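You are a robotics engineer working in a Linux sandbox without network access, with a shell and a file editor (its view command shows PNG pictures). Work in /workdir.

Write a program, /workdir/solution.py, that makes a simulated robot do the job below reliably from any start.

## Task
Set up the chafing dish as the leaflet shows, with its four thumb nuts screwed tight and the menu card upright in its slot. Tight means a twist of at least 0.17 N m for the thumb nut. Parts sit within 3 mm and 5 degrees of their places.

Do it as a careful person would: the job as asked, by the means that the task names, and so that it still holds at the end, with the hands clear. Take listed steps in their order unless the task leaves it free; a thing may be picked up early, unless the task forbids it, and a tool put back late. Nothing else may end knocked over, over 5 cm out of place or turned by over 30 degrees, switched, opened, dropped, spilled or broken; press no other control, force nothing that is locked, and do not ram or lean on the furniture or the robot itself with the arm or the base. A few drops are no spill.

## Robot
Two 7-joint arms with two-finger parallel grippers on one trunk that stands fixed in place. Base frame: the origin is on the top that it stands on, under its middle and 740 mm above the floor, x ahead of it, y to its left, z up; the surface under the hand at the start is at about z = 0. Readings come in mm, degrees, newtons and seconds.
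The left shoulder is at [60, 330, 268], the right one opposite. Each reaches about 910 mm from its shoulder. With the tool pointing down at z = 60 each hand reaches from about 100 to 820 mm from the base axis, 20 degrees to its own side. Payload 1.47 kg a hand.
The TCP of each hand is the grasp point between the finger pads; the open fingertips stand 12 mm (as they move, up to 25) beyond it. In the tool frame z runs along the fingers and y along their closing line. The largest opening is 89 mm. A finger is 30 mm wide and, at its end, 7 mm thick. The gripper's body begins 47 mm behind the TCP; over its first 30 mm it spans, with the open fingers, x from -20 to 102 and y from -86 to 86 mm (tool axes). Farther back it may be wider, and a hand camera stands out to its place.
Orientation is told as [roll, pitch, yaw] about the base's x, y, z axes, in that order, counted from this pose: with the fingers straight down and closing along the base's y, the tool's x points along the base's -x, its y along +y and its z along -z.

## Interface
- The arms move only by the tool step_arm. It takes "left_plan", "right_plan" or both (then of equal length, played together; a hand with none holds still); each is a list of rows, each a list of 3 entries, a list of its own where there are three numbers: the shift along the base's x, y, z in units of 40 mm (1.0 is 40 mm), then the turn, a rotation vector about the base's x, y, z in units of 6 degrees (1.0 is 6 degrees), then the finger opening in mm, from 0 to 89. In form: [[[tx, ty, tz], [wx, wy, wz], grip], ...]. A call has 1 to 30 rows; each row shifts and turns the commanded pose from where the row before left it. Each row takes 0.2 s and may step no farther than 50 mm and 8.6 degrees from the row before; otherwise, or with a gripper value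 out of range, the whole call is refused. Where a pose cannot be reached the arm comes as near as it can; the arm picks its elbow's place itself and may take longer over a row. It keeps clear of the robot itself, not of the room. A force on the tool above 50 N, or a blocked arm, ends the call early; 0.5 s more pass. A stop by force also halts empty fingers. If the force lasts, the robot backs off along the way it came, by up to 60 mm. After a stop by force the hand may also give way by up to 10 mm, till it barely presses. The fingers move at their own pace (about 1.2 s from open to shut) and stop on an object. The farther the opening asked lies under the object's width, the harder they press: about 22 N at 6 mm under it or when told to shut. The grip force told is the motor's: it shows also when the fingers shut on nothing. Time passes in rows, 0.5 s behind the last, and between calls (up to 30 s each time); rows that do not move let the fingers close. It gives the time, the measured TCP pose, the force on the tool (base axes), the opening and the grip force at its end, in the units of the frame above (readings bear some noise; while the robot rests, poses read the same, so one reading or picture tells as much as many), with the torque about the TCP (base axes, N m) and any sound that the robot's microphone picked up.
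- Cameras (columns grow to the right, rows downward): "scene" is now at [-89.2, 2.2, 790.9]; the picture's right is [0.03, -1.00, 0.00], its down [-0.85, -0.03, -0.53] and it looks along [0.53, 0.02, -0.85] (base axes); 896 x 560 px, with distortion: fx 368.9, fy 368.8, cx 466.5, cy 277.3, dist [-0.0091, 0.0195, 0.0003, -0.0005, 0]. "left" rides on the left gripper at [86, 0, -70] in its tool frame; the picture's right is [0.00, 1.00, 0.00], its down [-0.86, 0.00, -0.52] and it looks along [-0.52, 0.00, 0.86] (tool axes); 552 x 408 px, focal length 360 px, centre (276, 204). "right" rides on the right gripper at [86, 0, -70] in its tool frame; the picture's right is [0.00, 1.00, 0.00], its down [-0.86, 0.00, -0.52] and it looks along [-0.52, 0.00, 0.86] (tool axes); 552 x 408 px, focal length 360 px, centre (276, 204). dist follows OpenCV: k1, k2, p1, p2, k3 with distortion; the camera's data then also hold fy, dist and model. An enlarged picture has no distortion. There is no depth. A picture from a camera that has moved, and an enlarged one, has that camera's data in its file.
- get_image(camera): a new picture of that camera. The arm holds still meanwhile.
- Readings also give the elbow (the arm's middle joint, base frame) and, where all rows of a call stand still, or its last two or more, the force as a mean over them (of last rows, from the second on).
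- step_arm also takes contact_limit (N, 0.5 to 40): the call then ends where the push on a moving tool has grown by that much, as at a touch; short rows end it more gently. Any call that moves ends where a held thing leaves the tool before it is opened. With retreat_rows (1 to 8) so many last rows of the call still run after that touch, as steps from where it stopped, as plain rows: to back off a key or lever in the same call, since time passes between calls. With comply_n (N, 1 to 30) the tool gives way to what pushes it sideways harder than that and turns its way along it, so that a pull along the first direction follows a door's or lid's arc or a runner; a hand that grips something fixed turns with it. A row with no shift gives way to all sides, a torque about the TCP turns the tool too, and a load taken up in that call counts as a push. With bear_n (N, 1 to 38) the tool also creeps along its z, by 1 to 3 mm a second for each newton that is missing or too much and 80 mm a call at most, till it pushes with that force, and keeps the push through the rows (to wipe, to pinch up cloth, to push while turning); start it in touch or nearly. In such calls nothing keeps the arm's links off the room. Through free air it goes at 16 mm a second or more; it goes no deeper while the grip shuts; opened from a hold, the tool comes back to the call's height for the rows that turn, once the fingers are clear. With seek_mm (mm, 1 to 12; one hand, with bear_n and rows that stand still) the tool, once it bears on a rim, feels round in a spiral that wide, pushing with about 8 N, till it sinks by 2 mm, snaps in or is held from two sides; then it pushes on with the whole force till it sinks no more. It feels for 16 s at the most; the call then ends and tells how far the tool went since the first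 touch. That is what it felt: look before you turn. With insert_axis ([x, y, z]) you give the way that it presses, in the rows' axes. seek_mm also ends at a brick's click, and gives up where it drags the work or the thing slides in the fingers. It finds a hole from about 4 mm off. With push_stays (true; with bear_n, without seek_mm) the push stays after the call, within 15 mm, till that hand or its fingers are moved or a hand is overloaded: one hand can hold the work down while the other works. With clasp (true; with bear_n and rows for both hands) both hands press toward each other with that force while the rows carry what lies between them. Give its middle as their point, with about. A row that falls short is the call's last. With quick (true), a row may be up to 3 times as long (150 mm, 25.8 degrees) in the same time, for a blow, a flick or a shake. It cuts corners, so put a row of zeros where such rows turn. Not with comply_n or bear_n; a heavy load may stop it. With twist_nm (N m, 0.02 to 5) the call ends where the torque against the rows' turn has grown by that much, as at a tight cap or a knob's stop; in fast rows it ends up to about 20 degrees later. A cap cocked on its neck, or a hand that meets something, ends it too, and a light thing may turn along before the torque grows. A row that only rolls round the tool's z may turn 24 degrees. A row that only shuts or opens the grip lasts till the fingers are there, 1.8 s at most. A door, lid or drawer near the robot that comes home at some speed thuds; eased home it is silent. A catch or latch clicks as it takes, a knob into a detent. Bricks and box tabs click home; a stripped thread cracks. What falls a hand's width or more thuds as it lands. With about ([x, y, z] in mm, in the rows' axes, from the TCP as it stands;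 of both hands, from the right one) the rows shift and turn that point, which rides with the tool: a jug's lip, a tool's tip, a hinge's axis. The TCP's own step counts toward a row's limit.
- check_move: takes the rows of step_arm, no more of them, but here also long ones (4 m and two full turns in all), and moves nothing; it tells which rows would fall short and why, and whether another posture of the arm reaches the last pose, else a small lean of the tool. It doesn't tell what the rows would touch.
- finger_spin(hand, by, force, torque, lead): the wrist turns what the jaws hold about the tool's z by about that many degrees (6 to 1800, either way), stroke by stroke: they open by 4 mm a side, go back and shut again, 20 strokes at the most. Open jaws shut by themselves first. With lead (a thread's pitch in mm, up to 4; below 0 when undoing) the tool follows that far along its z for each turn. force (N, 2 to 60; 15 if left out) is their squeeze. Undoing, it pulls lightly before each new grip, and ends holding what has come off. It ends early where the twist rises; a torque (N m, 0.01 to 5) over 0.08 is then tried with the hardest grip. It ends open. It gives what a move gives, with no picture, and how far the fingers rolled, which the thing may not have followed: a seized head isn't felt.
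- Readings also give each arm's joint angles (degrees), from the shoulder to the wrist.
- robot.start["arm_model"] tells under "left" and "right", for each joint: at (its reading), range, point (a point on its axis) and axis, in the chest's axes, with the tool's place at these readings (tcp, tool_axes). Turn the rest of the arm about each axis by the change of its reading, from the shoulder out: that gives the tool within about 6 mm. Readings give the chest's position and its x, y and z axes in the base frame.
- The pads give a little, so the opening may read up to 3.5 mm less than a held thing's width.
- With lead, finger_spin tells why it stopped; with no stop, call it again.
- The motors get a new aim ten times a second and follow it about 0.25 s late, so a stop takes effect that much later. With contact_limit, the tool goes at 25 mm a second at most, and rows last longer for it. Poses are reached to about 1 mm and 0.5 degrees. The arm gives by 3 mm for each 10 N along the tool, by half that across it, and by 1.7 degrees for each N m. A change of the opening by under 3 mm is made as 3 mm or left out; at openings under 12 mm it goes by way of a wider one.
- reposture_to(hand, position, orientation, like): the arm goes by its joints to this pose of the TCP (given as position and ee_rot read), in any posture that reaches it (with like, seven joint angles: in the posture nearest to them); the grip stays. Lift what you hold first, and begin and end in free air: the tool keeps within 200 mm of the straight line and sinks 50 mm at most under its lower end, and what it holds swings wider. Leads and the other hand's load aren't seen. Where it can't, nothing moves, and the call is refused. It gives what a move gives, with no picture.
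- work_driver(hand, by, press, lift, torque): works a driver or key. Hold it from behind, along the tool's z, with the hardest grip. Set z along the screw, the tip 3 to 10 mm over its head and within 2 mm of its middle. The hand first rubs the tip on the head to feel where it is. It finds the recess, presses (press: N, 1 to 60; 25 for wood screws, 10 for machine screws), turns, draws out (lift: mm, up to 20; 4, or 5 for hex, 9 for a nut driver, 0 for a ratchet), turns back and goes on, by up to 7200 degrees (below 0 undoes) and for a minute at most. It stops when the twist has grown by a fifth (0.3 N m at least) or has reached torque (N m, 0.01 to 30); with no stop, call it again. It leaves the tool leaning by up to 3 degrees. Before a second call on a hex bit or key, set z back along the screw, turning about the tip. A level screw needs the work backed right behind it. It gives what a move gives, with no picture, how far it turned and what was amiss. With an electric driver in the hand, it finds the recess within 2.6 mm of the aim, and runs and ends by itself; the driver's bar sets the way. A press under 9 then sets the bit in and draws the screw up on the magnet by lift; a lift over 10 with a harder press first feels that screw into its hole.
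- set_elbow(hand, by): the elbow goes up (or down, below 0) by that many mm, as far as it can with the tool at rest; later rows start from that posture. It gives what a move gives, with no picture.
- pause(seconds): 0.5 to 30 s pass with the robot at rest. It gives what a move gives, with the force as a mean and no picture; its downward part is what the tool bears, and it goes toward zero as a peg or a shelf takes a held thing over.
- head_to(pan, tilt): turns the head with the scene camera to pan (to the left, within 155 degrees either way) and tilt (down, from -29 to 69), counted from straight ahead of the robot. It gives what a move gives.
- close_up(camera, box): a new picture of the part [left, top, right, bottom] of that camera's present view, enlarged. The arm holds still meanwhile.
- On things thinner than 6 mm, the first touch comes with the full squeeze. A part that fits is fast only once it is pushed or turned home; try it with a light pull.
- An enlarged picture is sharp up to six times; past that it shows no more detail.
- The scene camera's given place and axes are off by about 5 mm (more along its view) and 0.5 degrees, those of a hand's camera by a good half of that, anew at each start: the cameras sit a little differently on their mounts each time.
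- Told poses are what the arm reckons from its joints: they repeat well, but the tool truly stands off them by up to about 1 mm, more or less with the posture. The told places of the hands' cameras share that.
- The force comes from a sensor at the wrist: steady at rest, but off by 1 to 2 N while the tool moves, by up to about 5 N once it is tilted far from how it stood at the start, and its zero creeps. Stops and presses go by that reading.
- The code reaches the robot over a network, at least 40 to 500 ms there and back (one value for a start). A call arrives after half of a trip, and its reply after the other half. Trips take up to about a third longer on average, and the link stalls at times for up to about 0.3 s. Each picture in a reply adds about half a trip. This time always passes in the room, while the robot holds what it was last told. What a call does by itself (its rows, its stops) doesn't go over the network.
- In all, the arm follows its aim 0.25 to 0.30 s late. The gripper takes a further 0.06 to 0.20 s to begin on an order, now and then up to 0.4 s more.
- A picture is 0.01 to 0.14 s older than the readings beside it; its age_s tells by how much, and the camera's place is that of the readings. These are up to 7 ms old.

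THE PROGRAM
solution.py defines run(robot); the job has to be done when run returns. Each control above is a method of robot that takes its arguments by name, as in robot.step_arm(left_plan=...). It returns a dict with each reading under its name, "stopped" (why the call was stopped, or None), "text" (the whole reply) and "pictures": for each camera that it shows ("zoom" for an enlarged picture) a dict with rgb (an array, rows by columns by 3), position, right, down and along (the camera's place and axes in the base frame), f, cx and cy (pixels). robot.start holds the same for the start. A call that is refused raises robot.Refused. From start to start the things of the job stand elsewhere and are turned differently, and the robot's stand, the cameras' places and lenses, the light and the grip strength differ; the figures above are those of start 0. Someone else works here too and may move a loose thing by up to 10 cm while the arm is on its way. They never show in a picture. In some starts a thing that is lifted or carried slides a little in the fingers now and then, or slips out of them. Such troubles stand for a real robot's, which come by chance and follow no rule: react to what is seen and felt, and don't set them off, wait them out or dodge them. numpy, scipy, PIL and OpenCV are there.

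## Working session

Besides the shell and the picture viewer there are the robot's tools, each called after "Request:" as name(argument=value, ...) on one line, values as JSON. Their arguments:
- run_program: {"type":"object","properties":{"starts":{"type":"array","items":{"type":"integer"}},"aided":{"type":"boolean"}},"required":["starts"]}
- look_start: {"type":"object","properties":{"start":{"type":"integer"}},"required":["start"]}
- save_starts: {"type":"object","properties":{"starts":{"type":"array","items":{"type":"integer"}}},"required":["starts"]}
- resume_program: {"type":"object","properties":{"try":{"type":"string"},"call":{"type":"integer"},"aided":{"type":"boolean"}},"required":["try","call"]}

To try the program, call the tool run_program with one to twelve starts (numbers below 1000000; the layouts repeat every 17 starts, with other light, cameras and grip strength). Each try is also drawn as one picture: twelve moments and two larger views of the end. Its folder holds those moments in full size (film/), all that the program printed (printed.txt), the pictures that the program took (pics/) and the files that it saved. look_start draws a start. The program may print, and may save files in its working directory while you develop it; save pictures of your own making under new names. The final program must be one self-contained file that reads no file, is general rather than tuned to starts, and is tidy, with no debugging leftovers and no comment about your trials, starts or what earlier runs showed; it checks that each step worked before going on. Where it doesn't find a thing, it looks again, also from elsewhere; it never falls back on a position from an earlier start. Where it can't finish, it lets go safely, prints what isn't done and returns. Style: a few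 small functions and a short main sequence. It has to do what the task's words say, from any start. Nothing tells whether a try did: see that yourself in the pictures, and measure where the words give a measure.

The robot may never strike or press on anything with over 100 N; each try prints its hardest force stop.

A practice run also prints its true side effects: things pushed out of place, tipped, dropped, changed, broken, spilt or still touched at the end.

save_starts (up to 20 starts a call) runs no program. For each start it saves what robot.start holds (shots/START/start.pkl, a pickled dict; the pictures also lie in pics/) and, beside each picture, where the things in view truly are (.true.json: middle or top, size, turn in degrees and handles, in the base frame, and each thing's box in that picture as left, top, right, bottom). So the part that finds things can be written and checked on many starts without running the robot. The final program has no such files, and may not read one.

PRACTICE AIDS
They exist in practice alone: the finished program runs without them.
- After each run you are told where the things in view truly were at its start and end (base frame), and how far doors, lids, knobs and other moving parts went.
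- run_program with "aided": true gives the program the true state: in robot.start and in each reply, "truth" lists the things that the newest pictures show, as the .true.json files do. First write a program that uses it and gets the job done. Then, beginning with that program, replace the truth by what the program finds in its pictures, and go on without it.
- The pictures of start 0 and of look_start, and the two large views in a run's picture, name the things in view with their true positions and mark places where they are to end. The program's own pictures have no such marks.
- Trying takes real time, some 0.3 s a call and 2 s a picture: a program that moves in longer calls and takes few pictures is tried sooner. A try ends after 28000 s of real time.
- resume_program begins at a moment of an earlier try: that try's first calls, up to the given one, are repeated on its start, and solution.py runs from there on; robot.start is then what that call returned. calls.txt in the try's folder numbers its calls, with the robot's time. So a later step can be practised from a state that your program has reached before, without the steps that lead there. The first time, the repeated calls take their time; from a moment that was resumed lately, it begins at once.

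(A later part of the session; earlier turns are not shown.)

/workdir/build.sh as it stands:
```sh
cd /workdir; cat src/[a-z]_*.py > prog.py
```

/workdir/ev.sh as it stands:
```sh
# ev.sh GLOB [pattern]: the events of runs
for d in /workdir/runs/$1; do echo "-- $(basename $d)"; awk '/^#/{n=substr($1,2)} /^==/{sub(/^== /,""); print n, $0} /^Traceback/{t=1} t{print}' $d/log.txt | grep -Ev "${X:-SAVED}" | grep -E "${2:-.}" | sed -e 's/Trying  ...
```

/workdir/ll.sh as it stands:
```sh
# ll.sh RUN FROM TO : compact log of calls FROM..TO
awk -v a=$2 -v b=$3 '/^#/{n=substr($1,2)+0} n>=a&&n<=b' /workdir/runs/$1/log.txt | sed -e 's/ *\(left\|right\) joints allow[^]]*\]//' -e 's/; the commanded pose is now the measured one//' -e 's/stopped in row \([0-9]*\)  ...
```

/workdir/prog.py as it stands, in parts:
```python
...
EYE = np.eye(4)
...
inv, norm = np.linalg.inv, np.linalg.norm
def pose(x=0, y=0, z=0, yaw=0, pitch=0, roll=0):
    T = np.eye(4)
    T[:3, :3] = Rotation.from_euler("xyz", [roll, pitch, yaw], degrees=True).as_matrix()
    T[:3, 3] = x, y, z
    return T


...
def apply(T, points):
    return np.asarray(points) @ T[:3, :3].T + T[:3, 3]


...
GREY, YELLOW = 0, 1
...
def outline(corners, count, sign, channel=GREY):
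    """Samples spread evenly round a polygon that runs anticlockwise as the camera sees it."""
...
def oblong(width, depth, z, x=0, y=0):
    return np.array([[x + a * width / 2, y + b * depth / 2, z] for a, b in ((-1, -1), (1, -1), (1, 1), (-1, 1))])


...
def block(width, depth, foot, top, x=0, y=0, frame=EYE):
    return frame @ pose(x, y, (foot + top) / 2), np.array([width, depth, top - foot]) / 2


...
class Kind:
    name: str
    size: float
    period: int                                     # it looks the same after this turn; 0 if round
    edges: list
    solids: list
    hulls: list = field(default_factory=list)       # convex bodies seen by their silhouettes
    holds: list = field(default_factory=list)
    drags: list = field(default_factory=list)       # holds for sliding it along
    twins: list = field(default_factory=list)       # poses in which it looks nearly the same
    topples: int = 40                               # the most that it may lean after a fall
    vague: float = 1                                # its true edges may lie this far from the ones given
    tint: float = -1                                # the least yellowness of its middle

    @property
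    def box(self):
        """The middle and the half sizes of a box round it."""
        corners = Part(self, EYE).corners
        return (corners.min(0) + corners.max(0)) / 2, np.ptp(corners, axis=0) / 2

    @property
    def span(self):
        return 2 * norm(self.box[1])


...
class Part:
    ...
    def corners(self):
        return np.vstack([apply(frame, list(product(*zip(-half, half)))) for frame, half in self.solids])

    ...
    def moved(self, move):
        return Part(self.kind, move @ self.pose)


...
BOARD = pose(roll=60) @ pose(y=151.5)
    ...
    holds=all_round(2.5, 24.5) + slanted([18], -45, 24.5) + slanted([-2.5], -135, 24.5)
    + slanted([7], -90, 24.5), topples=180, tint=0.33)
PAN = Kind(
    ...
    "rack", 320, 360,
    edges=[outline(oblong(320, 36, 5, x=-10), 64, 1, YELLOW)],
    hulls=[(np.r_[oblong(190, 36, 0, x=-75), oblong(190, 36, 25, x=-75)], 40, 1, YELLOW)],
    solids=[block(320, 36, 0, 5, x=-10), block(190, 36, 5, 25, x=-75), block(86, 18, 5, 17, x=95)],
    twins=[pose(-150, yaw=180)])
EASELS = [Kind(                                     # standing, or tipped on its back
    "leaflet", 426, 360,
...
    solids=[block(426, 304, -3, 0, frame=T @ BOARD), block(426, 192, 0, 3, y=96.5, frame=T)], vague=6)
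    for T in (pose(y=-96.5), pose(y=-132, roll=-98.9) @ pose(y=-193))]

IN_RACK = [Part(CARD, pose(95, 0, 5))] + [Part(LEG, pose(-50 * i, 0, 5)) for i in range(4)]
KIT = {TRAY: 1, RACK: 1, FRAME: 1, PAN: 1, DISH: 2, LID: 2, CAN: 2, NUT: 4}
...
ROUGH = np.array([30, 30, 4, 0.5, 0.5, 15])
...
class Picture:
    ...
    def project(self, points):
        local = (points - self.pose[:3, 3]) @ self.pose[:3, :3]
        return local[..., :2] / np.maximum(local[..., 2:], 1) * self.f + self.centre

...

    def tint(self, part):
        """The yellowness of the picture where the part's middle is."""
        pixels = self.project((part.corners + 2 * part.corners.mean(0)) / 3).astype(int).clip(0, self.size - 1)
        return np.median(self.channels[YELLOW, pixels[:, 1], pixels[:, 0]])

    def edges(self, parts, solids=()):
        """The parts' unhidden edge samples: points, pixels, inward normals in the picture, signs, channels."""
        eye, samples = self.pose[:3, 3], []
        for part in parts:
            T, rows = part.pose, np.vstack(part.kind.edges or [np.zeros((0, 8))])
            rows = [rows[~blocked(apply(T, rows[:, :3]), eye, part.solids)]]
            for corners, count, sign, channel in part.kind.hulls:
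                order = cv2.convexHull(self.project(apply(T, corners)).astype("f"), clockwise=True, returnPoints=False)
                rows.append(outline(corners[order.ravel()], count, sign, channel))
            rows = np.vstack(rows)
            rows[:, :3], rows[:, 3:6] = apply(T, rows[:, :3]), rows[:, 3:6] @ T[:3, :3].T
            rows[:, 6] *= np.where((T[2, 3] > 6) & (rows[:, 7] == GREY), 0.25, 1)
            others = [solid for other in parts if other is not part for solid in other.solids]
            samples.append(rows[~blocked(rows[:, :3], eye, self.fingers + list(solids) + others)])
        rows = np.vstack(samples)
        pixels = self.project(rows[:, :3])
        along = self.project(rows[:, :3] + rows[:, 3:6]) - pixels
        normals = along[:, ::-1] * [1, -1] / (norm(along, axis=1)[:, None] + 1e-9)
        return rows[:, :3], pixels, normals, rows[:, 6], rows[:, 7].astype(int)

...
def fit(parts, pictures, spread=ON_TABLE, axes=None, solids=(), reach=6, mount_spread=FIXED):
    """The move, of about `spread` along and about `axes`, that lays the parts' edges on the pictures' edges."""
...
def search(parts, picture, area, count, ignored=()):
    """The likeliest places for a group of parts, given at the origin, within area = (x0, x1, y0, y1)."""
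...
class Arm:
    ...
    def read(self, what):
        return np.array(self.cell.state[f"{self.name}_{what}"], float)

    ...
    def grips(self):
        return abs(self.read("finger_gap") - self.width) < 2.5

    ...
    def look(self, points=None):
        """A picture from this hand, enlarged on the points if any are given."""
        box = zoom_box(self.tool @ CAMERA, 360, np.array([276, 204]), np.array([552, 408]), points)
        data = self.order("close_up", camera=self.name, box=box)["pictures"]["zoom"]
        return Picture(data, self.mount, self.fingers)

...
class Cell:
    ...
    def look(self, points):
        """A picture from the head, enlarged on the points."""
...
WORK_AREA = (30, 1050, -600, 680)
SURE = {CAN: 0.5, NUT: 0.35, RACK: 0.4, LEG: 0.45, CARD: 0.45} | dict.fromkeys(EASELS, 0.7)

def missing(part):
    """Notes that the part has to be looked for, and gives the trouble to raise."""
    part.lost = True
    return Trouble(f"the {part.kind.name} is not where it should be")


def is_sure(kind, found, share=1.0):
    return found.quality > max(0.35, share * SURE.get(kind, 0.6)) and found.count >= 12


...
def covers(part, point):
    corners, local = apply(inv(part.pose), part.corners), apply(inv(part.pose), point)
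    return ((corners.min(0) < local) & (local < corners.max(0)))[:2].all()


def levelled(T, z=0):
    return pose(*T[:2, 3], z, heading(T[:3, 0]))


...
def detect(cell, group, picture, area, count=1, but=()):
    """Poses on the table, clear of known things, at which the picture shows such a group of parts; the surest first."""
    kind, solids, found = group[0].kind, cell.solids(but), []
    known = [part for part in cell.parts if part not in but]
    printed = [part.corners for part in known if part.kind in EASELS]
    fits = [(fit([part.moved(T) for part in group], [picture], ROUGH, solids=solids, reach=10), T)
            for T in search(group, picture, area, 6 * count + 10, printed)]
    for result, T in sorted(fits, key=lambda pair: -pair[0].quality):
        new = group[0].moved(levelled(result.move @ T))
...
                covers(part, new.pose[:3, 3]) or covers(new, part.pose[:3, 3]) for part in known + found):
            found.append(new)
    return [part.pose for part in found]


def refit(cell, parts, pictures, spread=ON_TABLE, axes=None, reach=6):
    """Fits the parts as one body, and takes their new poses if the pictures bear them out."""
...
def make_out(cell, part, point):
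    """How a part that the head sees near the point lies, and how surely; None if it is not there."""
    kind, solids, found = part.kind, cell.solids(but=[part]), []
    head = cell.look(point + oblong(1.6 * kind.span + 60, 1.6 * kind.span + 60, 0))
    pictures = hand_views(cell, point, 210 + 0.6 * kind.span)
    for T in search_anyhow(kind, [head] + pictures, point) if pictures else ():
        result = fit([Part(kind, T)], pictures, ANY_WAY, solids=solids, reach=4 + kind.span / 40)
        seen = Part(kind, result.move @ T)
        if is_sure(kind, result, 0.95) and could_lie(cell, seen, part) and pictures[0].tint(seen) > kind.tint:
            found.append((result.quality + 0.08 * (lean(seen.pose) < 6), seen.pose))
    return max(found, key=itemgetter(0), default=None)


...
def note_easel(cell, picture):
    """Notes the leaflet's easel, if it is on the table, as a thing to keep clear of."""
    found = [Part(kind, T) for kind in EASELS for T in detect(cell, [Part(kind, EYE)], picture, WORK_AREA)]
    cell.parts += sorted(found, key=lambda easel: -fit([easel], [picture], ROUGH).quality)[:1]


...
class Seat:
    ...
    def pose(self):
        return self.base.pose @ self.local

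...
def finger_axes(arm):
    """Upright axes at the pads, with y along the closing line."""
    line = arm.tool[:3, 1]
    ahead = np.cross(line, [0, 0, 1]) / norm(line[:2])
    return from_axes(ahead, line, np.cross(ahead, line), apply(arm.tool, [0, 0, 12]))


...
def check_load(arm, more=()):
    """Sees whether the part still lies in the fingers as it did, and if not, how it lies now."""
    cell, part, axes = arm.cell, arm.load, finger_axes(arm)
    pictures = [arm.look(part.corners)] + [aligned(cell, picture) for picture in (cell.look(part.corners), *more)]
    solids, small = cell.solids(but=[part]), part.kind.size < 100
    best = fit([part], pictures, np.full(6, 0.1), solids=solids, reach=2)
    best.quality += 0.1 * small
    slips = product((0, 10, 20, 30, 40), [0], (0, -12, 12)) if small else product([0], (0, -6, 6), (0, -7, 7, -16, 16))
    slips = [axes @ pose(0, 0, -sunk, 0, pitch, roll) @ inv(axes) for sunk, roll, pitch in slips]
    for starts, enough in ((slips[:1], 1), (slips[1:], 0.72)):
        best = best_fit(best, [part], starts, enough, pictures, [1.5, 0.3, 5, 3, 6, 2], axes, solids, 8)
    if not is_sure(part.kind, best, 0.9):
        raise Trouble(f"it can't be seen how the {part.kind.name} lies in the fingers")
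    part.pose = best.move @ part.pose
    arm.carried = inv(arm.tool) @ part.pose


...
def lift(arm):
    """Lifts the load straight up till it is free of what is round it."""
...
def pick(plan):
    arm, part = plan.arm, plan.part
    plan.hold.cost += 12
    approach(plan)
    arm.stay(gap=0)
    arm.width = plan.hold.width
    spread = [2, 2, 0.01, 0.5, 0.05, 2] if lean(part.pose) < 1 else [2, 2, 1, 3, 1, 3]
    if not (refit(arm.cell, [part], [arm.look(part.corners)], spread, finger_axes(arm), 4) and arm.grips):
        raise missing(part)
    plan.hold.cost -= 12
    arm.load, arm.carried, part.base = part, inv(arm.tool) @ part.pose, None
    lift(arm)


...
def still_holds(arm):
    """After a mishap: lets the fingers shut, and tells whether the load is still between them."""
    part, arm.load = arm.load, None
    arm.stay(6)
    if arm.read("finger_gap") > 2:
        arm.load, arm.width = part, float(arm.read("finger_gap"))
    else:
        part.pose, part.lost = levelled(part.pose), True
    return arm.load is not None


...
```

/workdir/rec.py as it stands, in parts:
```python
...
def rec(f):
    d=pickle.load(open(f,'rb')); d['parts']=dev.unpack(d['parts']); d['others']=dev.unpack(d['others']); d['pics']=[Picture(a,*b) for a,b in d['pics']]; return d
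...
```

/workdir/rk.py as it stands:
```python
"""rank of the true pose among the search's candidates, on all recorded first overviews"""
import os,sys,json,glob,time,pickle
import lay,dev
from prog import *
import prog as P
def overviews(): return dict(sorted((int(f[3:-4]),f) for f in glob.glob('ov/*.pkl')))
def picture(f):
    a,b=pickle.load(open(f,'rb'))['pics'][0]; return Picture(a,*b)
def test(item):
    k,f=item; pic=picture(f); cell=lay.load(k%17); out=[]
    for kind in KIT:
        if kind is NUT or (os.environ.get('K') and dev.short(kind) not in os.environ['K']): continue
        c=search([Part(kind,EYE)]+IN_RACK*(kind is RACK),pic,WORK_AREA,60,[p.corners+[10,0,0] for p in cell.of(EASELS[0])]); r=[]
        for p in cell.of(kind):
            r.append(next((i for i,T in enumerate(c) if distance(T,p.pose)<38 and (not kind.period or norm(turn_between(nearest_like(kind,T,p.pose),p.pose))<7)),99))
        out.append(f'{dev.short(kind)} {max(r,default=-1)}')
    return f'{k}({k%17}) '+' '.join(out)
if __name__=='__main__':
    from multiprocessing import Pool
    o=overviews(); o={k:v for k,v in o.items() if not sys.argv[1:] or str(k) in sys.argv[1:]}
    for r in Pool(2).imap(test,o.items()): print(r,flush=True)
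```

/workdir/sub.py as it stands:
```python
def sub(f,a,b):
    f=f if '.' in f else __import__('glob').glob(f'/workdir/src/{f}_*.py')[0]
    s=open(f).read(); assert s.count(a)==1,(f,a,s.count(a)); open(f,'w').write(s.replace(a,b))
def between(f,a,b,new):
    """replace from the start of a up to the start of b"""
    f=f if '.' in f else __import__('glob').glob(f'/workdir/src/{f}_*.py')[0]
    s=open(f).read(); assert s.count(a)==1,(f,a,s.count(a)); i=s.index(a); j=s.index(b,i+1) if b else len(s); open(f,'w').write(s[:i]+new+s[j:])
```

View /workdir/v/a.png

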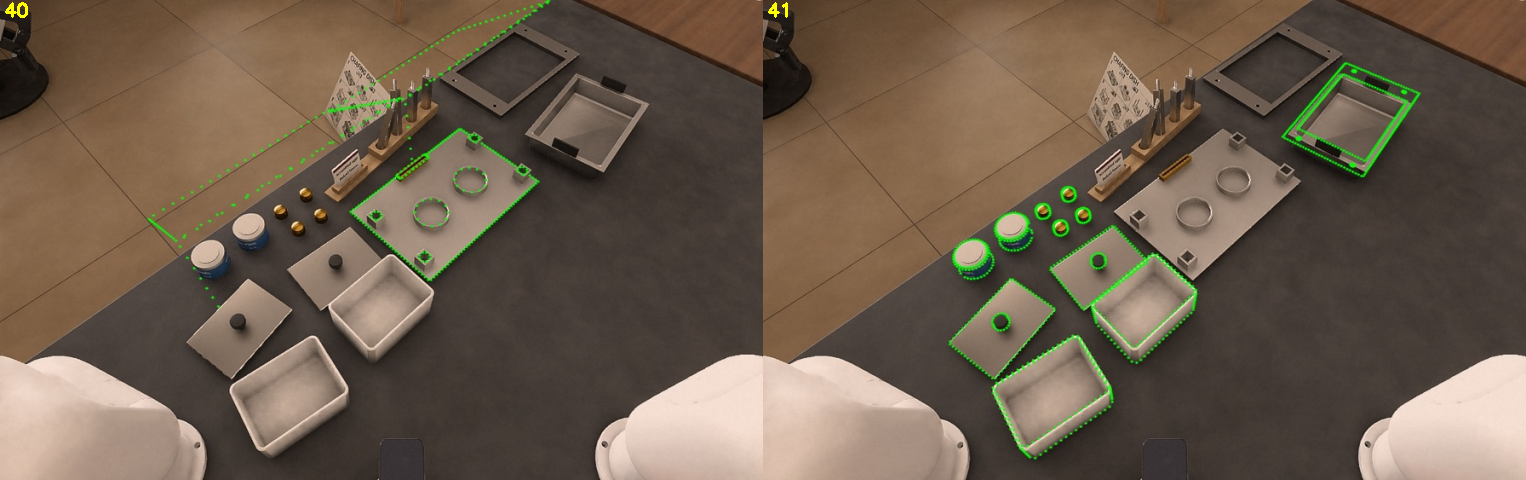

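```bash
cd /workdir && export OMP_NUM_THREADS=1 && python - <<'E'
from sub import *
between('b','    edges=[outline(oblong(320, 36, 5','    solids=[block(320','''    edges=[outline(oblong(190, 36, 25, x=-75), 60, 1), outline(oblong(130, 36, 5, x=85), 40, 1)],
''')
sub('b','''    tint: float = -1                                # the least yellowness of its middle''','''    colour: tuple = (0, -1)                         # the least relative brightness and yellowness of its middle''')
sub('b','tint=0.33','colour=(0, 0.33)')
sub('b','''frame=T)], vague=6)''','''frame=T)],
    vague=6, colour=(1.25, -1))''')
between('c','    def tint(self, part):','    def edges(self','''    def colour(self, part):
        """The relative brightness and the yellowness of the picture where the part's middle is."""
        pixels = self.project((part.corners + 2 * part.corners.mean(0)) / 3).astype(int).clip(0, self.size - 1)
        return np.median(self.channels[:, pixels[:, 1], pixels[:, 0]], 1) / [np.median(self.channels[GREY]) + 1, 1]

''')
sub('f','''        if is_sure(kind, result) and result.count > kind.size / 6 and picture.tint(new) > kind.tint and not any(
                covers(part, new.pose[:3, 3]) or covers(new, part.pose[:3, 3]) for part in known + found):
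''','''        shown = is_sure(kind, result) and result.count > kind.size / 6 and all(picture.colour(new) > kind.colour)
        if shown and not any(covers(part, new.pose[:3, 3]) or covers(new, part.pose[:3, 3]) for part in known + found):
''')
sub('f','pictures[0].tint(seen) > kind.tint','all(pictures[0].colour(seen) > kind.colour)')
sub('f','RACK: 0.4,','RACK: 0.5,')
sub('e','''        return abs(self.read("finger_gap") - self.width) < 2.5''','''        return self.read("finger_gap") > self.width - 2.5''')
sub('g','''    if not (refit(arm.cell, [part], [arm.look(part.corners)], spread, finger_axes(arm), 4) and arm.grips):
        raise missing(part)
    plan.hold.cost -= 12
    arm.load, arm.carried, part.base = part, inv(arm.tool) @ part.pose, None
    lift(arm)
''','''    gap = arm.read("finger_gap")
    if abs(gap - arm.width) > 2.5 or not refit(arm.cell, [part], [arm.look(part.corners)], spread, finger_axes(arm), 4):
        raise missing(part)
    plan.hold.cost -= 12
    arm.load, arm.carried, part.base = part, inv(arm.tool) @ part.pose, None
    lift(arm)
    while arm.read("finger_gap") > gap + 1.2:       # a heavy part prises the fingers apart and sags
        gap = arm.read("finger_gap")
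        check_load(arm)
        lift(arm)
''')
sub('g','arm.load, arm.width = part, float(arm.read("finger_gap"))','arm.load, arm.width = part, min(arm.width, float(arm.read("finger_gap")))')
sub('g','''    slips = product((0, 10, 20, 30, 40), [0], (0, -12, 12)) if small else product([0], (0, -6, 6), (0, -7, 7, -16, 16))
''','''    slips = (product((0, 10, 20, 30, 40), [0], (0, -12, 12)) if small
             else product([0], (0, -6, 6, -12, 12, -18, 18, -24, 24), (0, -7, 7, -16, 16)))
''')
E
sh build.sh; cat > t1.py <<'E'
import rk,dev,pickle
from prog import *
def t(k):
    pic=rk.picture(f'ov/{k}.pkl'); out=[]
    for kind in EASELS:
        g=[Part(kind,EYE)]
        r=sorted([(round(r.quality,2),pic.colour(g[0].moved(levelled(r.move@T)))[0]) for r,T in [(fit([p.moved(T) for p in g],[pic],ROUGH,reach=10),T) for T in search(g,pic,WORK_AREA if k==104 else (150,450,-450,100),16 if k==104 else 3)] if r.count>71 and r.quality>.6],reverse=True)
        out.append(r[:5 if k==104 else 1])
    return f'{k} '+' | '.join(' '.join(f'{q:.2f}/{n:.2f}' for q,n in o) for o in out)
if __name__=='__main__':
    from multiprocessing import Pool
    print('; '.join(Pool(2).map(t,list(rk.overviews()))))
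E
timeout 570 python t1.py; cat > t2.py <<'E'
from hits import *
import time
d=rec('runs/029_start116/o/0315_load.pkl'); part=d['parts'][0]; axes=d['k']['axes']; solids=[s for p in d['others'] for s in p.solids]
for roll in (0,-6,6,-12,12,-18,18):
    S=axes@pose(roll=roll)@inv(axes); t=time.time()
    r=fit([part.moved(S)],d['pics'],[1.5,.3,5,3,6,2],axes,solids,8); print(roll,round(r.quality,2),dev.fmt(r.move@S@part.pose),round(time.time()-t,2))
E
python t2.py
```

```text
18 0.92/0.98 | ; 35 0.92/0.88 | ; 40 0.97/1.68 | ; 41 0.97/1.35 | ; 47 0.86/0.69 | ; 56 0.89/0.63 | ; 57 0.96/2.70 | ; 58 0.96/2.64 | ; 71 0.97/1.48 | ; 74 0.97/1.17 | ; 75 0.97/1.45 | ; 86 0.92/0.74 | 0.68/0.94; 89 0.96/2.52 | ; 95 0.97/1.17 | ; 101 0.94/0.82 | ; 104 0.60/0.67 | 0.77/0.95 0.72/0.96 0.70/0.81 0.69/0.96 0.64/1.16; 116  | 0.97/1.04
0 0.27 (524.6 -118.9 167.1|0.1 -5.8 130.8) 0.03
-6 0.25 (524.4 -119.8 169.2|-0.0 -5.3 130.2) 0.03
6 0.27 (524.1 -119.3 167.1|0.5 -5.8 130.6) 0.03
-12 0.85 (518.8 -110.3 155.9|0.0 -13.3 130.9) 0.03
12 0.24 (542.7 -124.2 208.3|-5.1 10.8 133.2) 0.03
-18 0.56 (514.2 -110.6 154.7|1.3 -14.9 129.5) 0.03
18 0.19 (539.5 -134.8 231.4|0.0 23.8 130.8) 0.03
```

```bash
cd /workdir && export OMP_NUM_THREADS=1 && python - <<'E'
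from sub import *
sub('b','''    colour: tuple = (0, -1)                         # the least relative brightness and yellowness of its middle''','''    tint: float = -1                                # the least yellowness of its middle''')
sub('b','colour=(0, 0.33)','tint=0.33')
between('b','EASELS = [Kind(','IN_RACK =','''EASEL, TIPPED_EASEL = EASELS = [Kind(
    "leaflet", 426, 360,
    edges=[outline(apply(T @ BOARD, oblong(426, 304, 0)), 72, 1), outline(apply(T, oblong(426, 192, 3, y=96.5)), 48, 1)],
    solids=[block(426, 304, -3, 0, frame=T @ BOARD), block(426, 192, 0, 3, y=96.5, frame=T)],
    vague=6) for T in (pose(y=-96.5), pose(y=-132, roll=-98.9) @ pose(y=-193))]

''')
between('c','    def colour(self, part):','    def edges(self','''    def tint(self, part):
        """The yellowness of the picture where the part's middle is."""
        pixels = self.project((part.corners + 2 * part.corners.mean(0)) / 3).astype(int).clip(0, self.size - 1)
        return np.median(self.channels[YELLOW, pixels[:, 1], pixels[:, 0]])

''')
sub('f','all(picture.colour(new) > kind.colour)','picture.tint(new) > kind.tint')
sub('f','all(pictures[0].colour(seen) > kind.colour)','pictures[0].tint(seen) > kind.tint')
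sub('f','CARD: 0.45} | dict.fromkeys(EASELS, 0.7)','CARD: 0.45, EASEL: 0.72, TIPPED_EASEL: 0.87}')
sub('f','''    found = [Part(kind, T) for kind in EASELS for T in detect(cell, [Part(kind, EYE)], picture, WORK_AREA)]
    cell.parts += sorted(found, key=lambda easel: -fit([easel], [picture], ROUGH).quality)[:1]
''','''    cell.parts += [Part(kind, T) for kind in EASELS for T in detect(cell, [Part(kind, EYE)], picture, WORK_AREA)][:1]
''')
E
sh build.sh; python fake.py 14 2 2>&1 | tail
```

```text
14: 17
   frame (7, 'travel') calls29 2s ['side120', 'side240']
2: 17
   frame (28, 'travel') calls37 5s ['cost 37>17', 'side240']
```

Request:
run_program(starts=[104,116,0,95], aided=true)

```text
start 104: the program ran to its end; ended at 715 s after 331 calls; force stops 0; side effects: none; picture: runs/030_start104/film.png
truly, at the start (base frame, mm): burner tray middle [522.0, -91.0, 17.0], turned 134.0 degrees; square leg middle [757.0, -60.0, 66.0], turned 140.0 degrees; square leg middle [718.0, -28.0, 66.0], turned 141.0 degrees; square leg middle [707.0, 5.0, 62.0], turned 141.0 degrees; square leg middle [657.0, 22.0, 63.0], turned 141.0 degrees; fuel can middle [434.0, 264.0, 21.0], turned 153.0 degrees; fuel can middle [378.0, 324.0, 21.0], turned 136.0 degrees; pan frame middle [909.0, -268.0, 6.0], turned 134.0 degrees; water pan middle [695.0, -391.0, 35.0], turned 143.0 degrees; food dish middle [282.0, 28.0, 32.0], turned -136.0 degrees; dish lid middle [371.0, 109.0, 16.0], turned -140.0 degrees; food dish middle [146.0, 154.0, 32.0], turned -145.0 degrees; dish lid middle [263.0, 255.0, 16.0], turned -125.0 degrees; menu card middle [568.0, 99.0, 32.0], turned 141.0 degrees; thumb nut middle [527.0, 177.0, 10.0], turned 139.0 degrees;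 thumb nut middle [487.0, 220.0, 10.0], turned 125.0 degrees
truly, at the end (base frame, mm): burner tray middle [499.0, -111.0, 17.0], turned 135.0 degrees; square leg middle [756.0, -57.0, 66.0], turned 139.0 degrees; square leg middle [718.0, -24.0, 66.0], turned 139.0 degrees; square leg middle [706.0, 13.0, 62.0], turned 131.0 degrees; square leg middle [630.0, -173.0, 73.0], turned 135.0 degrees; fuel can middle [529.0, -158.0, 33.0], turned 154.0 degrees; fuel can middle [453.0, -80.0, 33.0], turned 136.0 degrees; pan frame middle [909.0, -268.0, 6.0], turned 134.0 degrees; water pan middle [695.0, -391.0, 35.0], turned 143.0 degrees; food dish middle [282.0, 28.0, 32.0], turned -136.0 degrees; dish lid middle [371.0, 109.0, 16.0], turned -140.0 degrees; food dish middle [146.0, 154.0, 32.0], turned -145.0 degrees; dish lid middle [263.0, 255.0, 16.0], turned -125.0 degrees; menu card middle [569.0, 104.0, 33.0], turned 139.0 degrees; thumb nut middle [527.0, 177.0, 10.0], turned 139.0 degrees; thumb nut middle [487.0, 220.0, 10.0], turned 125.0 degrees
FAILED the leg doesn't get into its place

start 116: the program ran to its end; ended at 719 s after 527 calls; force stops 0; side effects: none; picture: runs/030_start116/film.png
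truly, at the start (base frame, mm): burner tray middle [537.0, -117.0, 17.0], turned 131.0 degrees; square leg middle [742.0, -69.0, 66.0], turned 128.0 degrees; square leg middle [711.0, -30.0, 66.0], turned 128.0 degrees; square leg middle [680.0, 10.0, 66.0], turned 128.0 degrees; square leg middle [650.0, 49.0, 66.0], turned 128.0 degrees; fuel can middle [422.0, 282.0, 21.0], turned 137.0 degrees; fuel can middle [344.0, 365.0, 21.0], turned 129.0 degrees; pan frame middle [900.0, -285.0, 6.0], turned 135.0 degrees; water pan middle [709.0, -410.0, 35.0], turned 142.0 degrees; food dish middle [317.0, 17.0, 32.0], turned -137.0 degrees; dish lid middle [385.0, 97.0, 16.0], turned -135.0 degrees; food dish middle [177.0, 133.0, 32.0], turned -130.0 degrees; dish lid middle [282.0, 240.0, 16.0], turned -126.0 degrees; menu card middle [591.0, 124.0, 33.0], turned 128.0 degrees; thumb nut middle [523.0, 189.0, 10.0], turned 137.0 degrees; thumb nut middle [505.0, 233.0, 10.0], turned 131.0 degrees
truly, at the end (base frame, mm): burner tray middle [537.0, -117.0, 17.0], turned 131.0 degrees; square leg middle [394.0, -60.0, 73.0], turned 131.0 degrees; square leg middle [485.0, 19.0, 73.0], turned 131.0 degrees; square leg middle [573.0, -268.0, 73.0], turned 131.0 degrees; square leg middle [664.0, -189.0, 73.0], turned 131.0 degrees; fuel can middle [565.0, -165.0, 33.0], turned 133.0 degrees; fuel can middle [494.0, -82.0, 33.0], turned 125.0 degrees; pan frame middle [529.0, -125.0, 118.0], turned 130.0 degrees; water pan middle [530.0, -126.0, 116.0], turned 131.0 degrees; food dish middle [495.0, -86.0, 117.0], turned -49.0 degrees; dish lid middle [495.0, -85.0, 157.0], turned -49.0 degrees; food dish middle [564.0, -165.0, 117.0], turned -48.0 degrees; dish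 lid middle [565.0, -164.0, 157.0], turned -49.0 degrees; menu card middle [607.0, -58.0, 40.0], turned 131.0 degrees; thumb nut middle [523.0, 189.0, 10.0], turned 137.0 degrees; thumb nut middle [505.0, 233.0, 10.0], turned 131.0 degrees

start 0: the program ran to its end; ended at 1331 s after 741 calls; force stops 0; side effects: none; picture: runs/030_start0/film.png
truly, at the start (base frame, mm): burner tray middle [525.0, -119.0, 17.0], turned 138.0 degrees; square leg middle [771.0, -76.0, 66.0], turned 144.0 degrees; square leg middle [731.0, -46.0, 66.0], turned 144.0 degrees; square leg middle [690.0, -17.0, 66.0], turned 144.0 degrees; square leg middle [650.0, 12.0, 66.0], turned 144.0 degrees; fuel can middle [405.0, 251.0, 21.0], turned 129.0 degrees; fuel can middle [367.0, 343.0, 21.0], turned 127.0 degrees; pan frame middle [891.0, -307.0, 6.0], turned 139.0 degrees; water pan middle [684.0, -392.0, 35.0], turned 133.0 degrees; food dish middle [288.0, 21.0, 32.0], turned -149.0 degrees; dish lid middle [384.0, 120.0, 16.0], turned -129.0 degrees; food dish middle [148.0, 149.0, 32.0], turned -139.0 degrees; dish lid middle [268.0, 235.0, 16.0], turned -139.0 degrees; menu card middle [573.0, 68.0, 33.0], turned 144.0 degrees; thumb nut middle [526.0, 179.0, 10.0], turned 131.0 degrees; thumb nut middle [485.0, 224.0, 10.0], turned 153.0 degrees
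truly, at the end (base frame, mm): burner tray middle [525.0, -119.0, 17.0], turned 138.0 degrees; square leg middle [376.0, -80.0, 73.0], turned 48.0 degrees; square leg middle [660.0, -174.0, 73.0], turned 138.0 degrees; square leg middle [456.0, 9.0, 73.0], turned 138.0 degrees; square leg middle [580.0, -263.0, 73.0], turned 138.0 degrees; fuel can middle [559.0, -164.0, 33.0], turned 132.0 degrees; fuel can middle [477.0, -91.0, 33.0], turned 130.0 degrees; pan frame middle [517.0, -126.0, 118.0], turned 138.0 degrees; water pan middle [517.0, -126.0, 116.0], turned 138.0 degrees; food dish middle [556.0, -161.0, 117.0], turned 138.0 degrees; dish lid middle [478.0, -89.0, 157.0], turned 142.0 degrees; food dish middle [478.0, -90.0, 117.0], turned -41.0 degrees; dish lid middle [558.0, -160.0, 157.0], turned 138.0 degrees; menu card middle [585.0, -51.0, 40.0], turned 138.0 degrees; thumb nut middle [526.0, 179.0, 10.0], turned 131.0 degrees; thumb nut middle [485.0, 224.0, 10.0], turned 153.0 degrees

start 95: the program ran to its end; ended at 876 s after 570 calls; force stops 0; side effects: none; picture: runs/030_start95/film.png
truly, at the start (base frame, mm): burner tray middle [573.0, -90.0, 17.0], turned 135.0 degrees; square leg middle [788.0, -50.0, 66.0], turned 142.0 degrees; square leg middle [749.0, -19.0, 66.0], turned 142.0 degrees; square leg middle [710.0, 12.0, 66.0], turned 142.0 degrees; square leg middle [671.0, 43.0, 66.0], turned 142.0 degrees; fuel can middle [432.0, 260.0, 21.0], turned 133.0 degrees; fuel can middle [358.0, 349.0, 21.0], turned 140.0 degrees; pan frame middle [903.0, -290.0, 6.0], turned 136.0 degrees; water pan middle [723.0, -409.0, 35.0], turned 135.0 degrees; food dish middle [298.0, -7.0, 32.0], turned -129.0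 degrees; dish lid middle [406.0, 105.0, 16.0], turned -143.0 degrees; food dish middle [151.0, 120.0, 32.0], turned -151.0 degrees; dish lid middle [285.0, 237.0, 16.0], turned -141.0 degrees; menu card middle [596.0, 102.0, 33.0], turned 142.0 degrees; thumb nut middle [529.0, 200.0, 10.0], turned 146.0 degrees; thumb nut middle [487.0, 226.0, 10.0], turned 138.0 degrees
truly, at the end (base frame, mm): burner tray middle [550.0, -111.0, 17.0], turned 135.0 degrees; square leg middle [403.0, -65.0, 73.0], turned 45.0 degrees; square leg middle [488.0, 20.0, 73.0], turned -135.0 degrees; square leg middle [598.0, -258.0, 73.0], turned 135.0 degrees; square leg middle [682.0, -173.0, 73.0], turned 135.0 degrees; fuel can middle [504.0, -81.0, 33.0], turned 133.0 degrees; fuel can middle [582.0, -158.0, 33.0], turned 140.0 degrees; pan frame middle [544.0, -119.0, 118.0], turned 135.0 degrees; water pan middle [544.0, -118.0, 116.0], turned 136.0 degrees; food dish middle [583.0, -156.0, 117.0], turned -45.0 degrees; dish lid middle [582.0, -155.0, 157.0], turned 136.0 degrees; food dish middle [506.0, -81.0, 117.0], turned -44.0 degrees; dish lid middle [506.0, -81.0, 157.0], turned 136.0 degrees; menu card middle [614.0, -46.0, 40.0], turned 135.0 degrees; thumb nut middle [529.0, 200.0, 10.0], turned 146.0 degrees; thumb nut middle [487.0, 226.0, 10.0], turned 138.0 degrees
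```

```bash
cd /workdir; X='SAVED|PLAN |DONE' W=170 sh ev.sh '030*'; grep -h "load water" runs/030_start{0,116}/log.txt | cut -c1-190
```

```text
-- 030_start0
270 PRINT the pan frame has slipped
272 PLACES pan frame lost [ 823. -326. 6.] [[828 -313 10]] truth [((818 -326 30) 124 16)]
280 MAKE pan frame [ 828. -313. 10.] 2 q0.99 [ 817. -324.9 31.1] lean16 truth ((818 -326 30) 124 16) 24s
292 PRINT the pan frame has slipped
295 PLACES pan frame lost [ 817. -326. 6.] [[851 -341 10] [728 -256 10]] truth [((814 -332 31) 124 17)]
303 MAKE pan frame [ 851. -341. 10.] 2 q0.95 [ 813.3 -331.6 31.4] lean16 truth ((814 -332 31) 124 17) 24s
361 PRINT the water pan is not where it should be
363 PLACES water pan lost [ 683. -391. 35.] [[680 -429 10]] truth [((686 -449 35) 132 0)]
374 MAKE water pan [ 686. -448. 35.] 3 q0.90 [ 686.2 -447.6 35.4] lean0 truth ((686 -449 35) 132 0) 28s
388 PRINT the water pan has slipped
391 PLACES water pan lost [ 625. -414. 35.] [[549 -312 10] [359 -347 110] [424 -60 120] [181 -256 10]] truth [((616 -378 94) 122 38)]
401 MAKE water pan [ 549. -312. 10.] 3 q0.79 [ 615.5 -377.9 95.3] lean38 truth ((616 -378 94) 122 38) 27s
426 PRINT the right hand was stopped: stopped in row 3 (right hand): the force on the tool changed by as much as was asked; the commanded pose now lies on the row's line 
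427 PRINT the water pan has slipped
430 PLACES water pan lost [ 513. -126. 35.] [[472 -205 115] [321 -286 75]] truth [((510 -122 139) 138 11)]
440 MAKE water pan [ 472. -205. 115.] 3 q0.87 [ 509.9 -121.4 140.1] lean12 truth ((510 -122 139) 138 11) 27s
462 PRINT the right hand was stopped: stopped in row 6 (right hand): the force on the tool changed by as much as was asked; the commanded pose now lies on the row's line 
463 PRINT the water pan has slipped
466 PLACES water pan lost [ 515. -124. 35.] [[429 -51 115] [691 -215 10]] truth [((516 -127 138) 138 11)]
476 MAKE water pan [429. -51. 115.] 3 q0.89 [ 516.1 -126.3 138.5] lean11 truth ((516 -127 138) 138 11) 29s
532 PRINT the food dish has slipped
538 PLACES food dish lost [290. 21. 32.] [[285 -39 10] [369 38 10]] truth [((289 21 32) -148 0)]
548 MAKE food dish [289. 22. 32.] 3 q0.88 [289.3 21.2 34.3] lean2 truth ((289 21 32) -148 0) 28s
596 PRINT the food dish has slipped
599 PLACES food dish lost [144. 148. 32.] [[155 175 10]] truth [((156 182 32) -137 0)]
609 MAKE food dish [154. 183. 32.] 3 q0.88 [156.1 182.2 34.5] lean1 truth ((156 182 32) -137 0) 29s
-- 030_start104
125 PRINT the leg is not where it should be
127 PLACES leg lost [641. 35. 65.] [] truth [((657 22 63) 141 25) ((707 5 62) 141 33)]
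136 MAKE leg [641. 35. 65.] 3 q0.79 [656.4 21.2 63.8] lean24 truth ((657 22 63) 141 25) 16s
165 PLACES leg doubted [680. 4. 65.] [[717 25 10] [637 -173 75]] truth [((707 5 62) 141 33)]
174 MAKE leg [680. 4. 65.] 3 q0.55 [706.8 4.3 59.7] lean33 truth ((707 5 62) 141 33) 15s
182 MAKE leg [717. 25. 10.] 3 q0.68 [706.6 3.6 62.1] lean33 truth ((707 5 62) 141 33) 15s
189 PRINT the leg is not where it should be
194 PLACES leg lost [704. 5. 62.] [] truth [((707 5 62) 141 33)]
202 MAKE leg [704. 5. 62.] 3 q0.60 [706.6 3.9 61. ] lean33 truth ((707 5 62) 141 33) 17s
209 PRINT the leg is not where it should be
214 PLACES leg lost [705. 5. 61.] [] truth [((706 5 62) 140 32)]
222 MAKE leg [705. 5. 61.] 3 q0.61 [705.5 4.1 61.1] lean33 truth ((706 5 62) 140 32) 15s
230 PRINT the leg is not where it should be
236 PLACES leg lost [706. 6. 61.] [[666 60 10]] truth [((706 7 62) 138 32)]
245 MAKE leg [666. 60. 10.] 3 NONE truth ((706 7 62) 138 32) 15s
253 MAKE leg [706. 6. 61.] 3 q0.52 [702.8 4.5 62.5] lean36 truth ((706 7 62) 138 32) 15s
264 PRINT the leg is not where it should be
270 PLACES leg lost [705. 5. 63.] [] truth [((706 7 62) 139 32)]
278 MAKE leg [705. 5. 63.] 3 q0.63 [705.3 5.5 61.2] lean33 truth ((706 7 62) 139 32) 15s
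285 PRINT the leg is not where it should be
290 PLACES leg lost [704. 6. 61.] [] truth [((706 7 61) 139 32)]
298 MAKE leg [704. 6. 61.] 3 q0.64 [705.7 5.9 61. ] lean32 truth ((706 7 61) 139 32) 15s
305 PRINT the leg is not where it should be
310 PLACES leg lost [705. 7. 61.] [] truth [((706 7 62) 139 32)]
318 MAKE leg [705. 7. 61.] 3 q0.63 [705.7 6. 61.2] lean32 truth ((706 7 62) 139 32) 14s
326 PRINT the leg is not where it should be
326 FAILED the leg doesn't get into its place
-- 030_start116
244 PRINT the pan frame has slipped
247 PLACES pan frame lost [ 509. -141. 6.] [[356 -197 170]] truth [((506 -143 139) 131 0)]
257 MAKE pan frame [ 356. -197. 170.] 3 NONE truth ((506 -143 139) 131 0) 29s
267 MAKE pan frame [ 509. -141. 6.] 3 q0.98 [ 505.1 -142.2 140.2] lean0 truth ((506 -143 139) 131 0) 34s
-- 030_start95
264 PRINT the pan frame is not where it should be
269 PLACES pan frame lost [ 870. -286. 6.] [[867 -299 10]] truth [((910 -332 6) 138 0)]
275 MAKE pan frame [ 907. -332. 6.] 1 q1.05 [ 908.7 -332.9 8.4] lean0 truth ((910 -332 6) 138 0) 19s
   load water pan OK q0.76 n72 q0.69 n117 (498.0 -108.9 148.1|1.0 -18.4 137.7) d [-19.6  17.2 -35.9] [11.6 14.4 -0.2] err[ 0.6 -0.8  3.3] yaw-0.3 tilt20 vs18
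   load water pan OK q0.83 n66 q0.11 n6 (508.1 -128.0 151.4|6.1 -0.9 137.8) d [-8.7 -2.2  9.3] [-3.9  4.7 -0.3] err[-0.  -3.6 40.2] yaw-0.2 tilt13 vs6
   load water pan OK q0.82 n70 q0.77 n134 (499.7 -110.4 150.5|0.1 -16.6 138.5) d [-16.4  14.7 -32.3] [10.6 12.4  0.4] err[-0.8  1.   1.1] yaw-0.5 tilt17 vs17
   load water pan OK q0.52 n125 q0.50 n76 (504.1 -106.8 115.9|-4.1 -15.4 138.4) d [-12.7  18.5 -27. ] [13.4  8.9 -0.1] err[-0.6  4.2  2.5] yaw0.4 tilt15 vs16
   load water pan OK q0.55 n53 q0.84 n98 (513.9 -123.0 177.6|-0.3 2.5 -42.4) d [-2.   2.  -6.1] [ 1.5  1.8 -0.4] err[ 0.2 -0.9  3.6] yaw-1.4 tilt5 vs2
   load water pan OK q0.80 n56 q0.88 n88 (514.6 -122.8 138.0|0.3 2.8 -41.9) d [-2.2  2.7 -4.1] [2.  2.1 0.3] err[-0.3 -0.1  5. ] yaw-0.9 tilt5 vs3
   load water pan OK q0.45 n42 q0.97 n129 (523.2 -115.5 165.1|0.4 -8.9 130.5) d [ -6.    8.8 -18.1] [ 6.6  6.  -0.1] err[-0.  -0.4 -0.3] yaw-0.5 tilt9 vs9
   load water pan OK q0.72 n43 q0.88 n79 (531.8 -123.1 147.1|-4.0 0.3 130.6) d [2.1 1.7 4.9] [ 2.2 -3.2 -0.3] err[0.8 0.5 6. ] yaw-0.4 tilt1 vs4
```

```bash
cd /workdir && for r in "266 271" "288 293" "381 389" "416 428" "455 464" "529 533" "593 597"; do W=165 sh ll.sh 030_start0 $r | grep -v "pic \|fit burner"; echo; done
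```

```text
 fit pan frame 1 OK q0.83 n60 (845.0 -278.4 0.0|-0.0 0.0 139.3) d [0.02 0.24 0.01] [-0. -0. 0.02] err[-0. 0.6 0. ] yaw0.3 tilt0
#267 r=6x[ 0. 0. 65. 0. 0. 0.] g0 contact_limit=30  -> t469.4 [743.1 -193.6 91.7] [-0.2 11.9 -130.9] F [0.2 0.5 -3.4] gap 41.2 22.3
#268 rep right [21 45 -18 73 26 56 -54]  -> t470.6 [737.3 -188.2 120.8] [-1.1 12.7 -130.6] F [0.1 0.7 -3.9] gap 41.6 22.1
#269 rep right [21 38 -12 83 -13 51 -25]  -> t472.3 [728.0 -229.3 130.1] [12.6 4.6 -134.1] F [0.1 0.8 0.2] gap 13.2 1.8 stopped (right hand): the held thing left the
#270 r=6x[0 0 0 0 0 0] g0  -> t474.4 [727.8 -230.5 129.7] [12.5 4.5 -134.1] F [0.3 0.5 0.2] gap 0.0 17.9
== PRINT Trying again: the pan frame has slipped
#271 rep right [26 -16 -45 105 -11 85 0]  -> t476.5 [441.2 -523.2 370.4] [-0.2 1.7 162.9] F [0.2 0.8 0.1] gap 0.0 18.3

 fit pan frame 1 OK q0.89 n111 (816.5 -326.0 25.3|15.8 0.0 124.6) d [-0.2 0.04 -0. ] [-0. -0. -0.01] err[-0.2 0.9 1.1] yaw0.6 tilt16
#289 r=3x[ -0.6 -0. -51.4 0.1 -0. -0.2] g56 contact_limit=6  -> t519.9 [742.8 -216.4 44.9] [-0.3 8.3 -145.7] F [0.0 0.8 0.6] gap 55.6 0.0
#290 r=1x[0 0 0 0 0 0] g0  -> t522.0 [742.7 -216.4 45.2] [-0.3 8.3 -145.8] F [0.4 0.2 0.6] gap 40.8 21.7
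 fit pan frame 1 OK q0.95 n72 (816.3 -326.2 25.1|16.3 0.2 124.5) d [-0.2 -0.16 -0.21] [-0.4 0.29 -0.08] err[0.6 0.8 0.9] yaw0.5 tilt16
#292 r=3x[ 0. 0. 35. 0. 0. 0.] g0 contact_limit=30  -> t525.7 [743.4 -216.2 81.3] [0.0 8.3 -145.7] F [-0.1 0.7 0.7] gap 0.0 11.4 STOP3 the held thing left the tool
== PRINT Trying again: the pan frame has slipped
#293 r=6x[0 0 0 0 0 0] g0  -> t526.4 [743.4 -216.3 81.0] [0.0 8.3 -145.7] F [0.1 0.7 0.6] gap 0.0 17.0 STOP1 the held thing left the tool

 fit water pan 1 OK q0.81 n75 (686.9 -448.7 0.0|-0.0 0.0 -47.5) d [-0.2 -0.35 0. ] [0. 0. 0.01] err[0.9 0.3 0. ] yaw0.5 tilt0
#382 r=2x[ 0. -0.3 -32.3 0.1 -0. 0. ] g18 contact_limit=6  -> t700.9 [608.2 -363.2 71.8] [-0.3 0.1 -137.5] F [0.5 0.4 0.8] gap 17.6 0.1
#383 r=1x[0 0 0 0 0 0] g0  -> t702.5 [608.3 -363.2 72.0] [-0.3 0.2 -137.6] F [0.3 0.4 0.8] gap 4.0 20.1
 fit water pan 1 OK q0.88 n45 (686.9 -448.8 -0.0|-0.0 0.0 -47.5) d [ 0.06 -0.1 -0.01] [ 0. 0. -0.03] err[ 0.9 0.2 -0. ] yaw0.5 tilt0
#385 r=3x[ 0. 0. 35. 0. 0. 0.] g0 contact_limit=30  -> t705.3 [608.2 -363.0 107.1] [-0.3 -0.1 -137.6] F [0.9 0.5 -3.6] gap 5.2 21.0
#386 rep right [11 2 -16 107 9 72 -52]  -> t706.9 [542.3 -340.6 274.0] [-5.9 4.9 -136.2] F [0.6 0.5 -3.2] gap 10.0 22.3
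#387 rep right [37 -2 0 114 0 67 -11]  -> t707.7 [544.3 -340.9 277.5] [-6.2 5.3 -136.2] F [0.4 0.4 0.6] gap 0.0 18.1 stopped (right hand): the held thing left the to
#388 r=6x[0 0 0 0 0 0] g0  -> t709.8 [543.7 -340.8 277.1] [-6.1 5.4 -136.1] F [0.4 0.6 0.7] gap 0.0 17.8
== PRINT Trying again: the water pan has slipped
#389 rep right [26 -16 -45 105 -11 85 0]  -> t712.0 [441.0 -523.6 370.5] [-0.5 1.6 162.8] F [0.5 0.6 0.7] gap 0.0 17.9

#416 rep right [36 -23 0 127 3 64 -13]  -> t768.0 [385.5 -80.4 324.4] [-0.1 12.3 -131.6] F [0.3 0.5 -3.5] gap 8.0 22.0
#417 rep right [36 -11 0 127 3 52 -13]  -> t769.5 [429.3 -50.7 258.9] [0.6 12.3 -131.9] F [0.3 0.3 -3.3] gap 10.0 21.9
 load water pan OK q0.76 n72 q0.69 n117 (498.0 -108.9 148.1|1.0 -18.4 137.7) d [-19.6 17.2 -35.9] [11.6 14.4 -0.2] err[ 0.6 -0.8 3.3] yaw-0.3 tilt20 vs18
#421 r=7x[ -5. 2.2 -40.2 -11.6 -14.3 0.2] g0 contact_limit=8  -> t774.3 [424.1 -49.0 218.9] [19.4 12.5 -127.5] F [0.4 0.4 -3.2] gap 12.0 21.5
 load water pan OK q0.83 n66 q0.11 n6 (508.1 -128.0 151.4|6.1 -0.9 137.8) d [-8.7 -2.2 9.3] [-3.9 4.7 -0.3] err[-0. -3.6 40.2] yaw-0.2 tilt13 vs6
#425 r=3x[ 2.6 -2.9 -24.4 4. -4.8 0.1] g0 contact_limit=8  -> t777.9 [426.4 -50.1 209.0] [20.5 16.3 -127.3] F [1.1 0.4 -1.6] gap 10.0 21.7 STOP3 touch; the commanded
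#426 r=6x[0 0 0 0 0 0] g0  -> t780.0 [425.7 -49.9 209.4] [20.4 16.6 -127.3] F [1.6 -0.1 -1.1] gap 10.0 22.0
== PRINT Trying again: the right hand was stopped: STOP3 touch; the commanded pose now lies on the row's line as far along as the tool got
#427 r=6x[ 0. 0. 41. 0. 0. 0.] g0  -> t782.0 [425.5 -49.9 250.0] [20.4 16.7 -127.3] F [0.5 0.2 0.8] gap 0.0 16.7 STOP6 the held thing left the tool
== PRINT Trying again: the water pan has slipped
#428 r=6x[0 0 0 0 0 0] g0  -> t784.1 [425.4 -49.9 250.0] [20.4 16.6 -127.3] F [0.4 0.2 0.8] gap 0.0 17.5

 load water pan OK q0.82 n70 q0.77 n134 (499.7 -110.4 150.5|0.1 -16.6 138.5) d [-16.4 14.7 -32.3] [10.6 12.4 0.4] err[-0.8 1. 1.1] yaw-0.5 tilt17 vs17
#457 r=6x[ -2.1 2.9 -39.6 -11. -12.5 -0.6] g0 contact_limit=8  -> t845.9 [427.8 -45.0 217.6] [17.3 0.2 -131.9] F [0.3 -0.1 -3.1] gap 12.8 22.4
 load water pan OK q0.52 n125 q0.50 n76 (504.1 -106.8 115.9|-4.1 -15.4 138.4) d [-12.7 18.5 -27. ] [13.4 8.9 -0.1] err[-0.6 4.2 2.5] yaw0.4 tilt15 vs16
#461 r=6x[ -0.9 1. -16.5 -13.3 -8.8 0.1] g0 contact_limit=8  -> t851.1 [427.9 -44.3 210.3] [30.8 -2.7 -132.3] F [2.0 -0.3 2.5] gap 8.0 22.0 STOP6 touch; the commande
#462 r=6x[0 0 0 0 0 0] g0  -> t853.1 [427.6 -44.5 210.4] [31.0 -3.1 -132.3] F [2.1 0.0 3.6] gap 8.0 21.5
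== PRINT Trying again: the right hand was stopped: STOP6 touch; the commanded pose now lies on the row's line as far along as the tool got
#463 r=7x[ 0. 0. 49.9 0. 0. 0. ] g0  -> t854.5 [427.2 -45.2 232.0] [30.3 -3.2 -132.2] F [0.3 -0.1 0.8] gap 0.0 17.7 STOP4 the held thing left the tool
== PRINT Trying again: the water pan has slipped
#464 r=6x[0 0 0 0 0 0] g0  -> t856.6 [427.2 -45.2 231.9] [30.3 -3.3 -132.2] F [0.3 -0.1 0.7] gap 0.0 17.8

#529 r=2x[ 0.5 -0.1 -28.3 0.3 0.2 -0.3] g18 contact_limit=6  -> t970.6 [247.9 -4.2 71.2] [0.3 0.1 -58.3] F [0.0 0.5 1.1] gap 18.0 0.1
#530 r=1x[0 0 0 0 0 0] g0  -> t972.3 [248.0 -4.2 71.5] [0.4 0.3 -58.3] F [-0.5 -0.7 2.1] gap 4.0 20.4
 fit food dish 1 OK q0.70 n64 (290.2 21.9 0.1|-0.0 -0.1 32.5) d [0.83 0.55 0.09] [ 0.05 -0.09 0.67] err[ 1.1 -0.1 0.1] yaw0.5 tilt0
#532 r=3x[ 0. 0. 35. 0. 0. 0.] g0 contact_limit=30  -> t974.6 [247.7 -4.3 100.2] [0.1 0.2 -58.3] F [0.0 0.5 1.1] gap 0.0 17.1 STOP3 the held thing left the tool
== PRINT Trying again: the food dish has slipped
#533 r=6x[0 0 0 0 0 0] g0  -> t976.7 [247.6 -4.0 100.4] [0.1 0.2 -58.3] F [0.1 0.6 1.0] gap 0.0 17.0

 fit food dish 1 OK q0.62 n37 (147.1 150.5 0.2|0.0 0.2 41.3) d [-0.4 0.49 0.16] [-0.12 0.14 0.15] err[-0.8 1.6 0.2] yaw0.3 tilt0
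#594 r=3x[ 0. 0. 35. 0. 0. 0.] g0 contact_limit=30  -> t1091.4 [156.3 213.4 108.4] [-0.2 -12.0 131.2] F [-0.2 0.5 -2.4] gap 4.0 19.9
#595 rep right [76 16 2 115 14 42 116]  -> t1093.0 [152.8 210.2 134.1] [-0.1 -12.5 131.6] F [-0.1 0.6 0.7] gap 0.0 18.3 stopped (right hand): the held thing left the
#596 r=6x[0 0 0 0 0 0] g0  -> t1095.0 [152.8 210.1 133.8] [-0.1 -12.5 131.6] F [-0.2 0.7 0.8] gap 0.0 17.5
== PRINT Trying again: the food dish has slipped
#597 rep right [51 0 -21 110 2 64 58]  -> t1098.0 [497.5 -79.0 279.5] [-5.9 2.2 150.8] F [-0.1 0.5 0.7] gap 0.0 18.3
```

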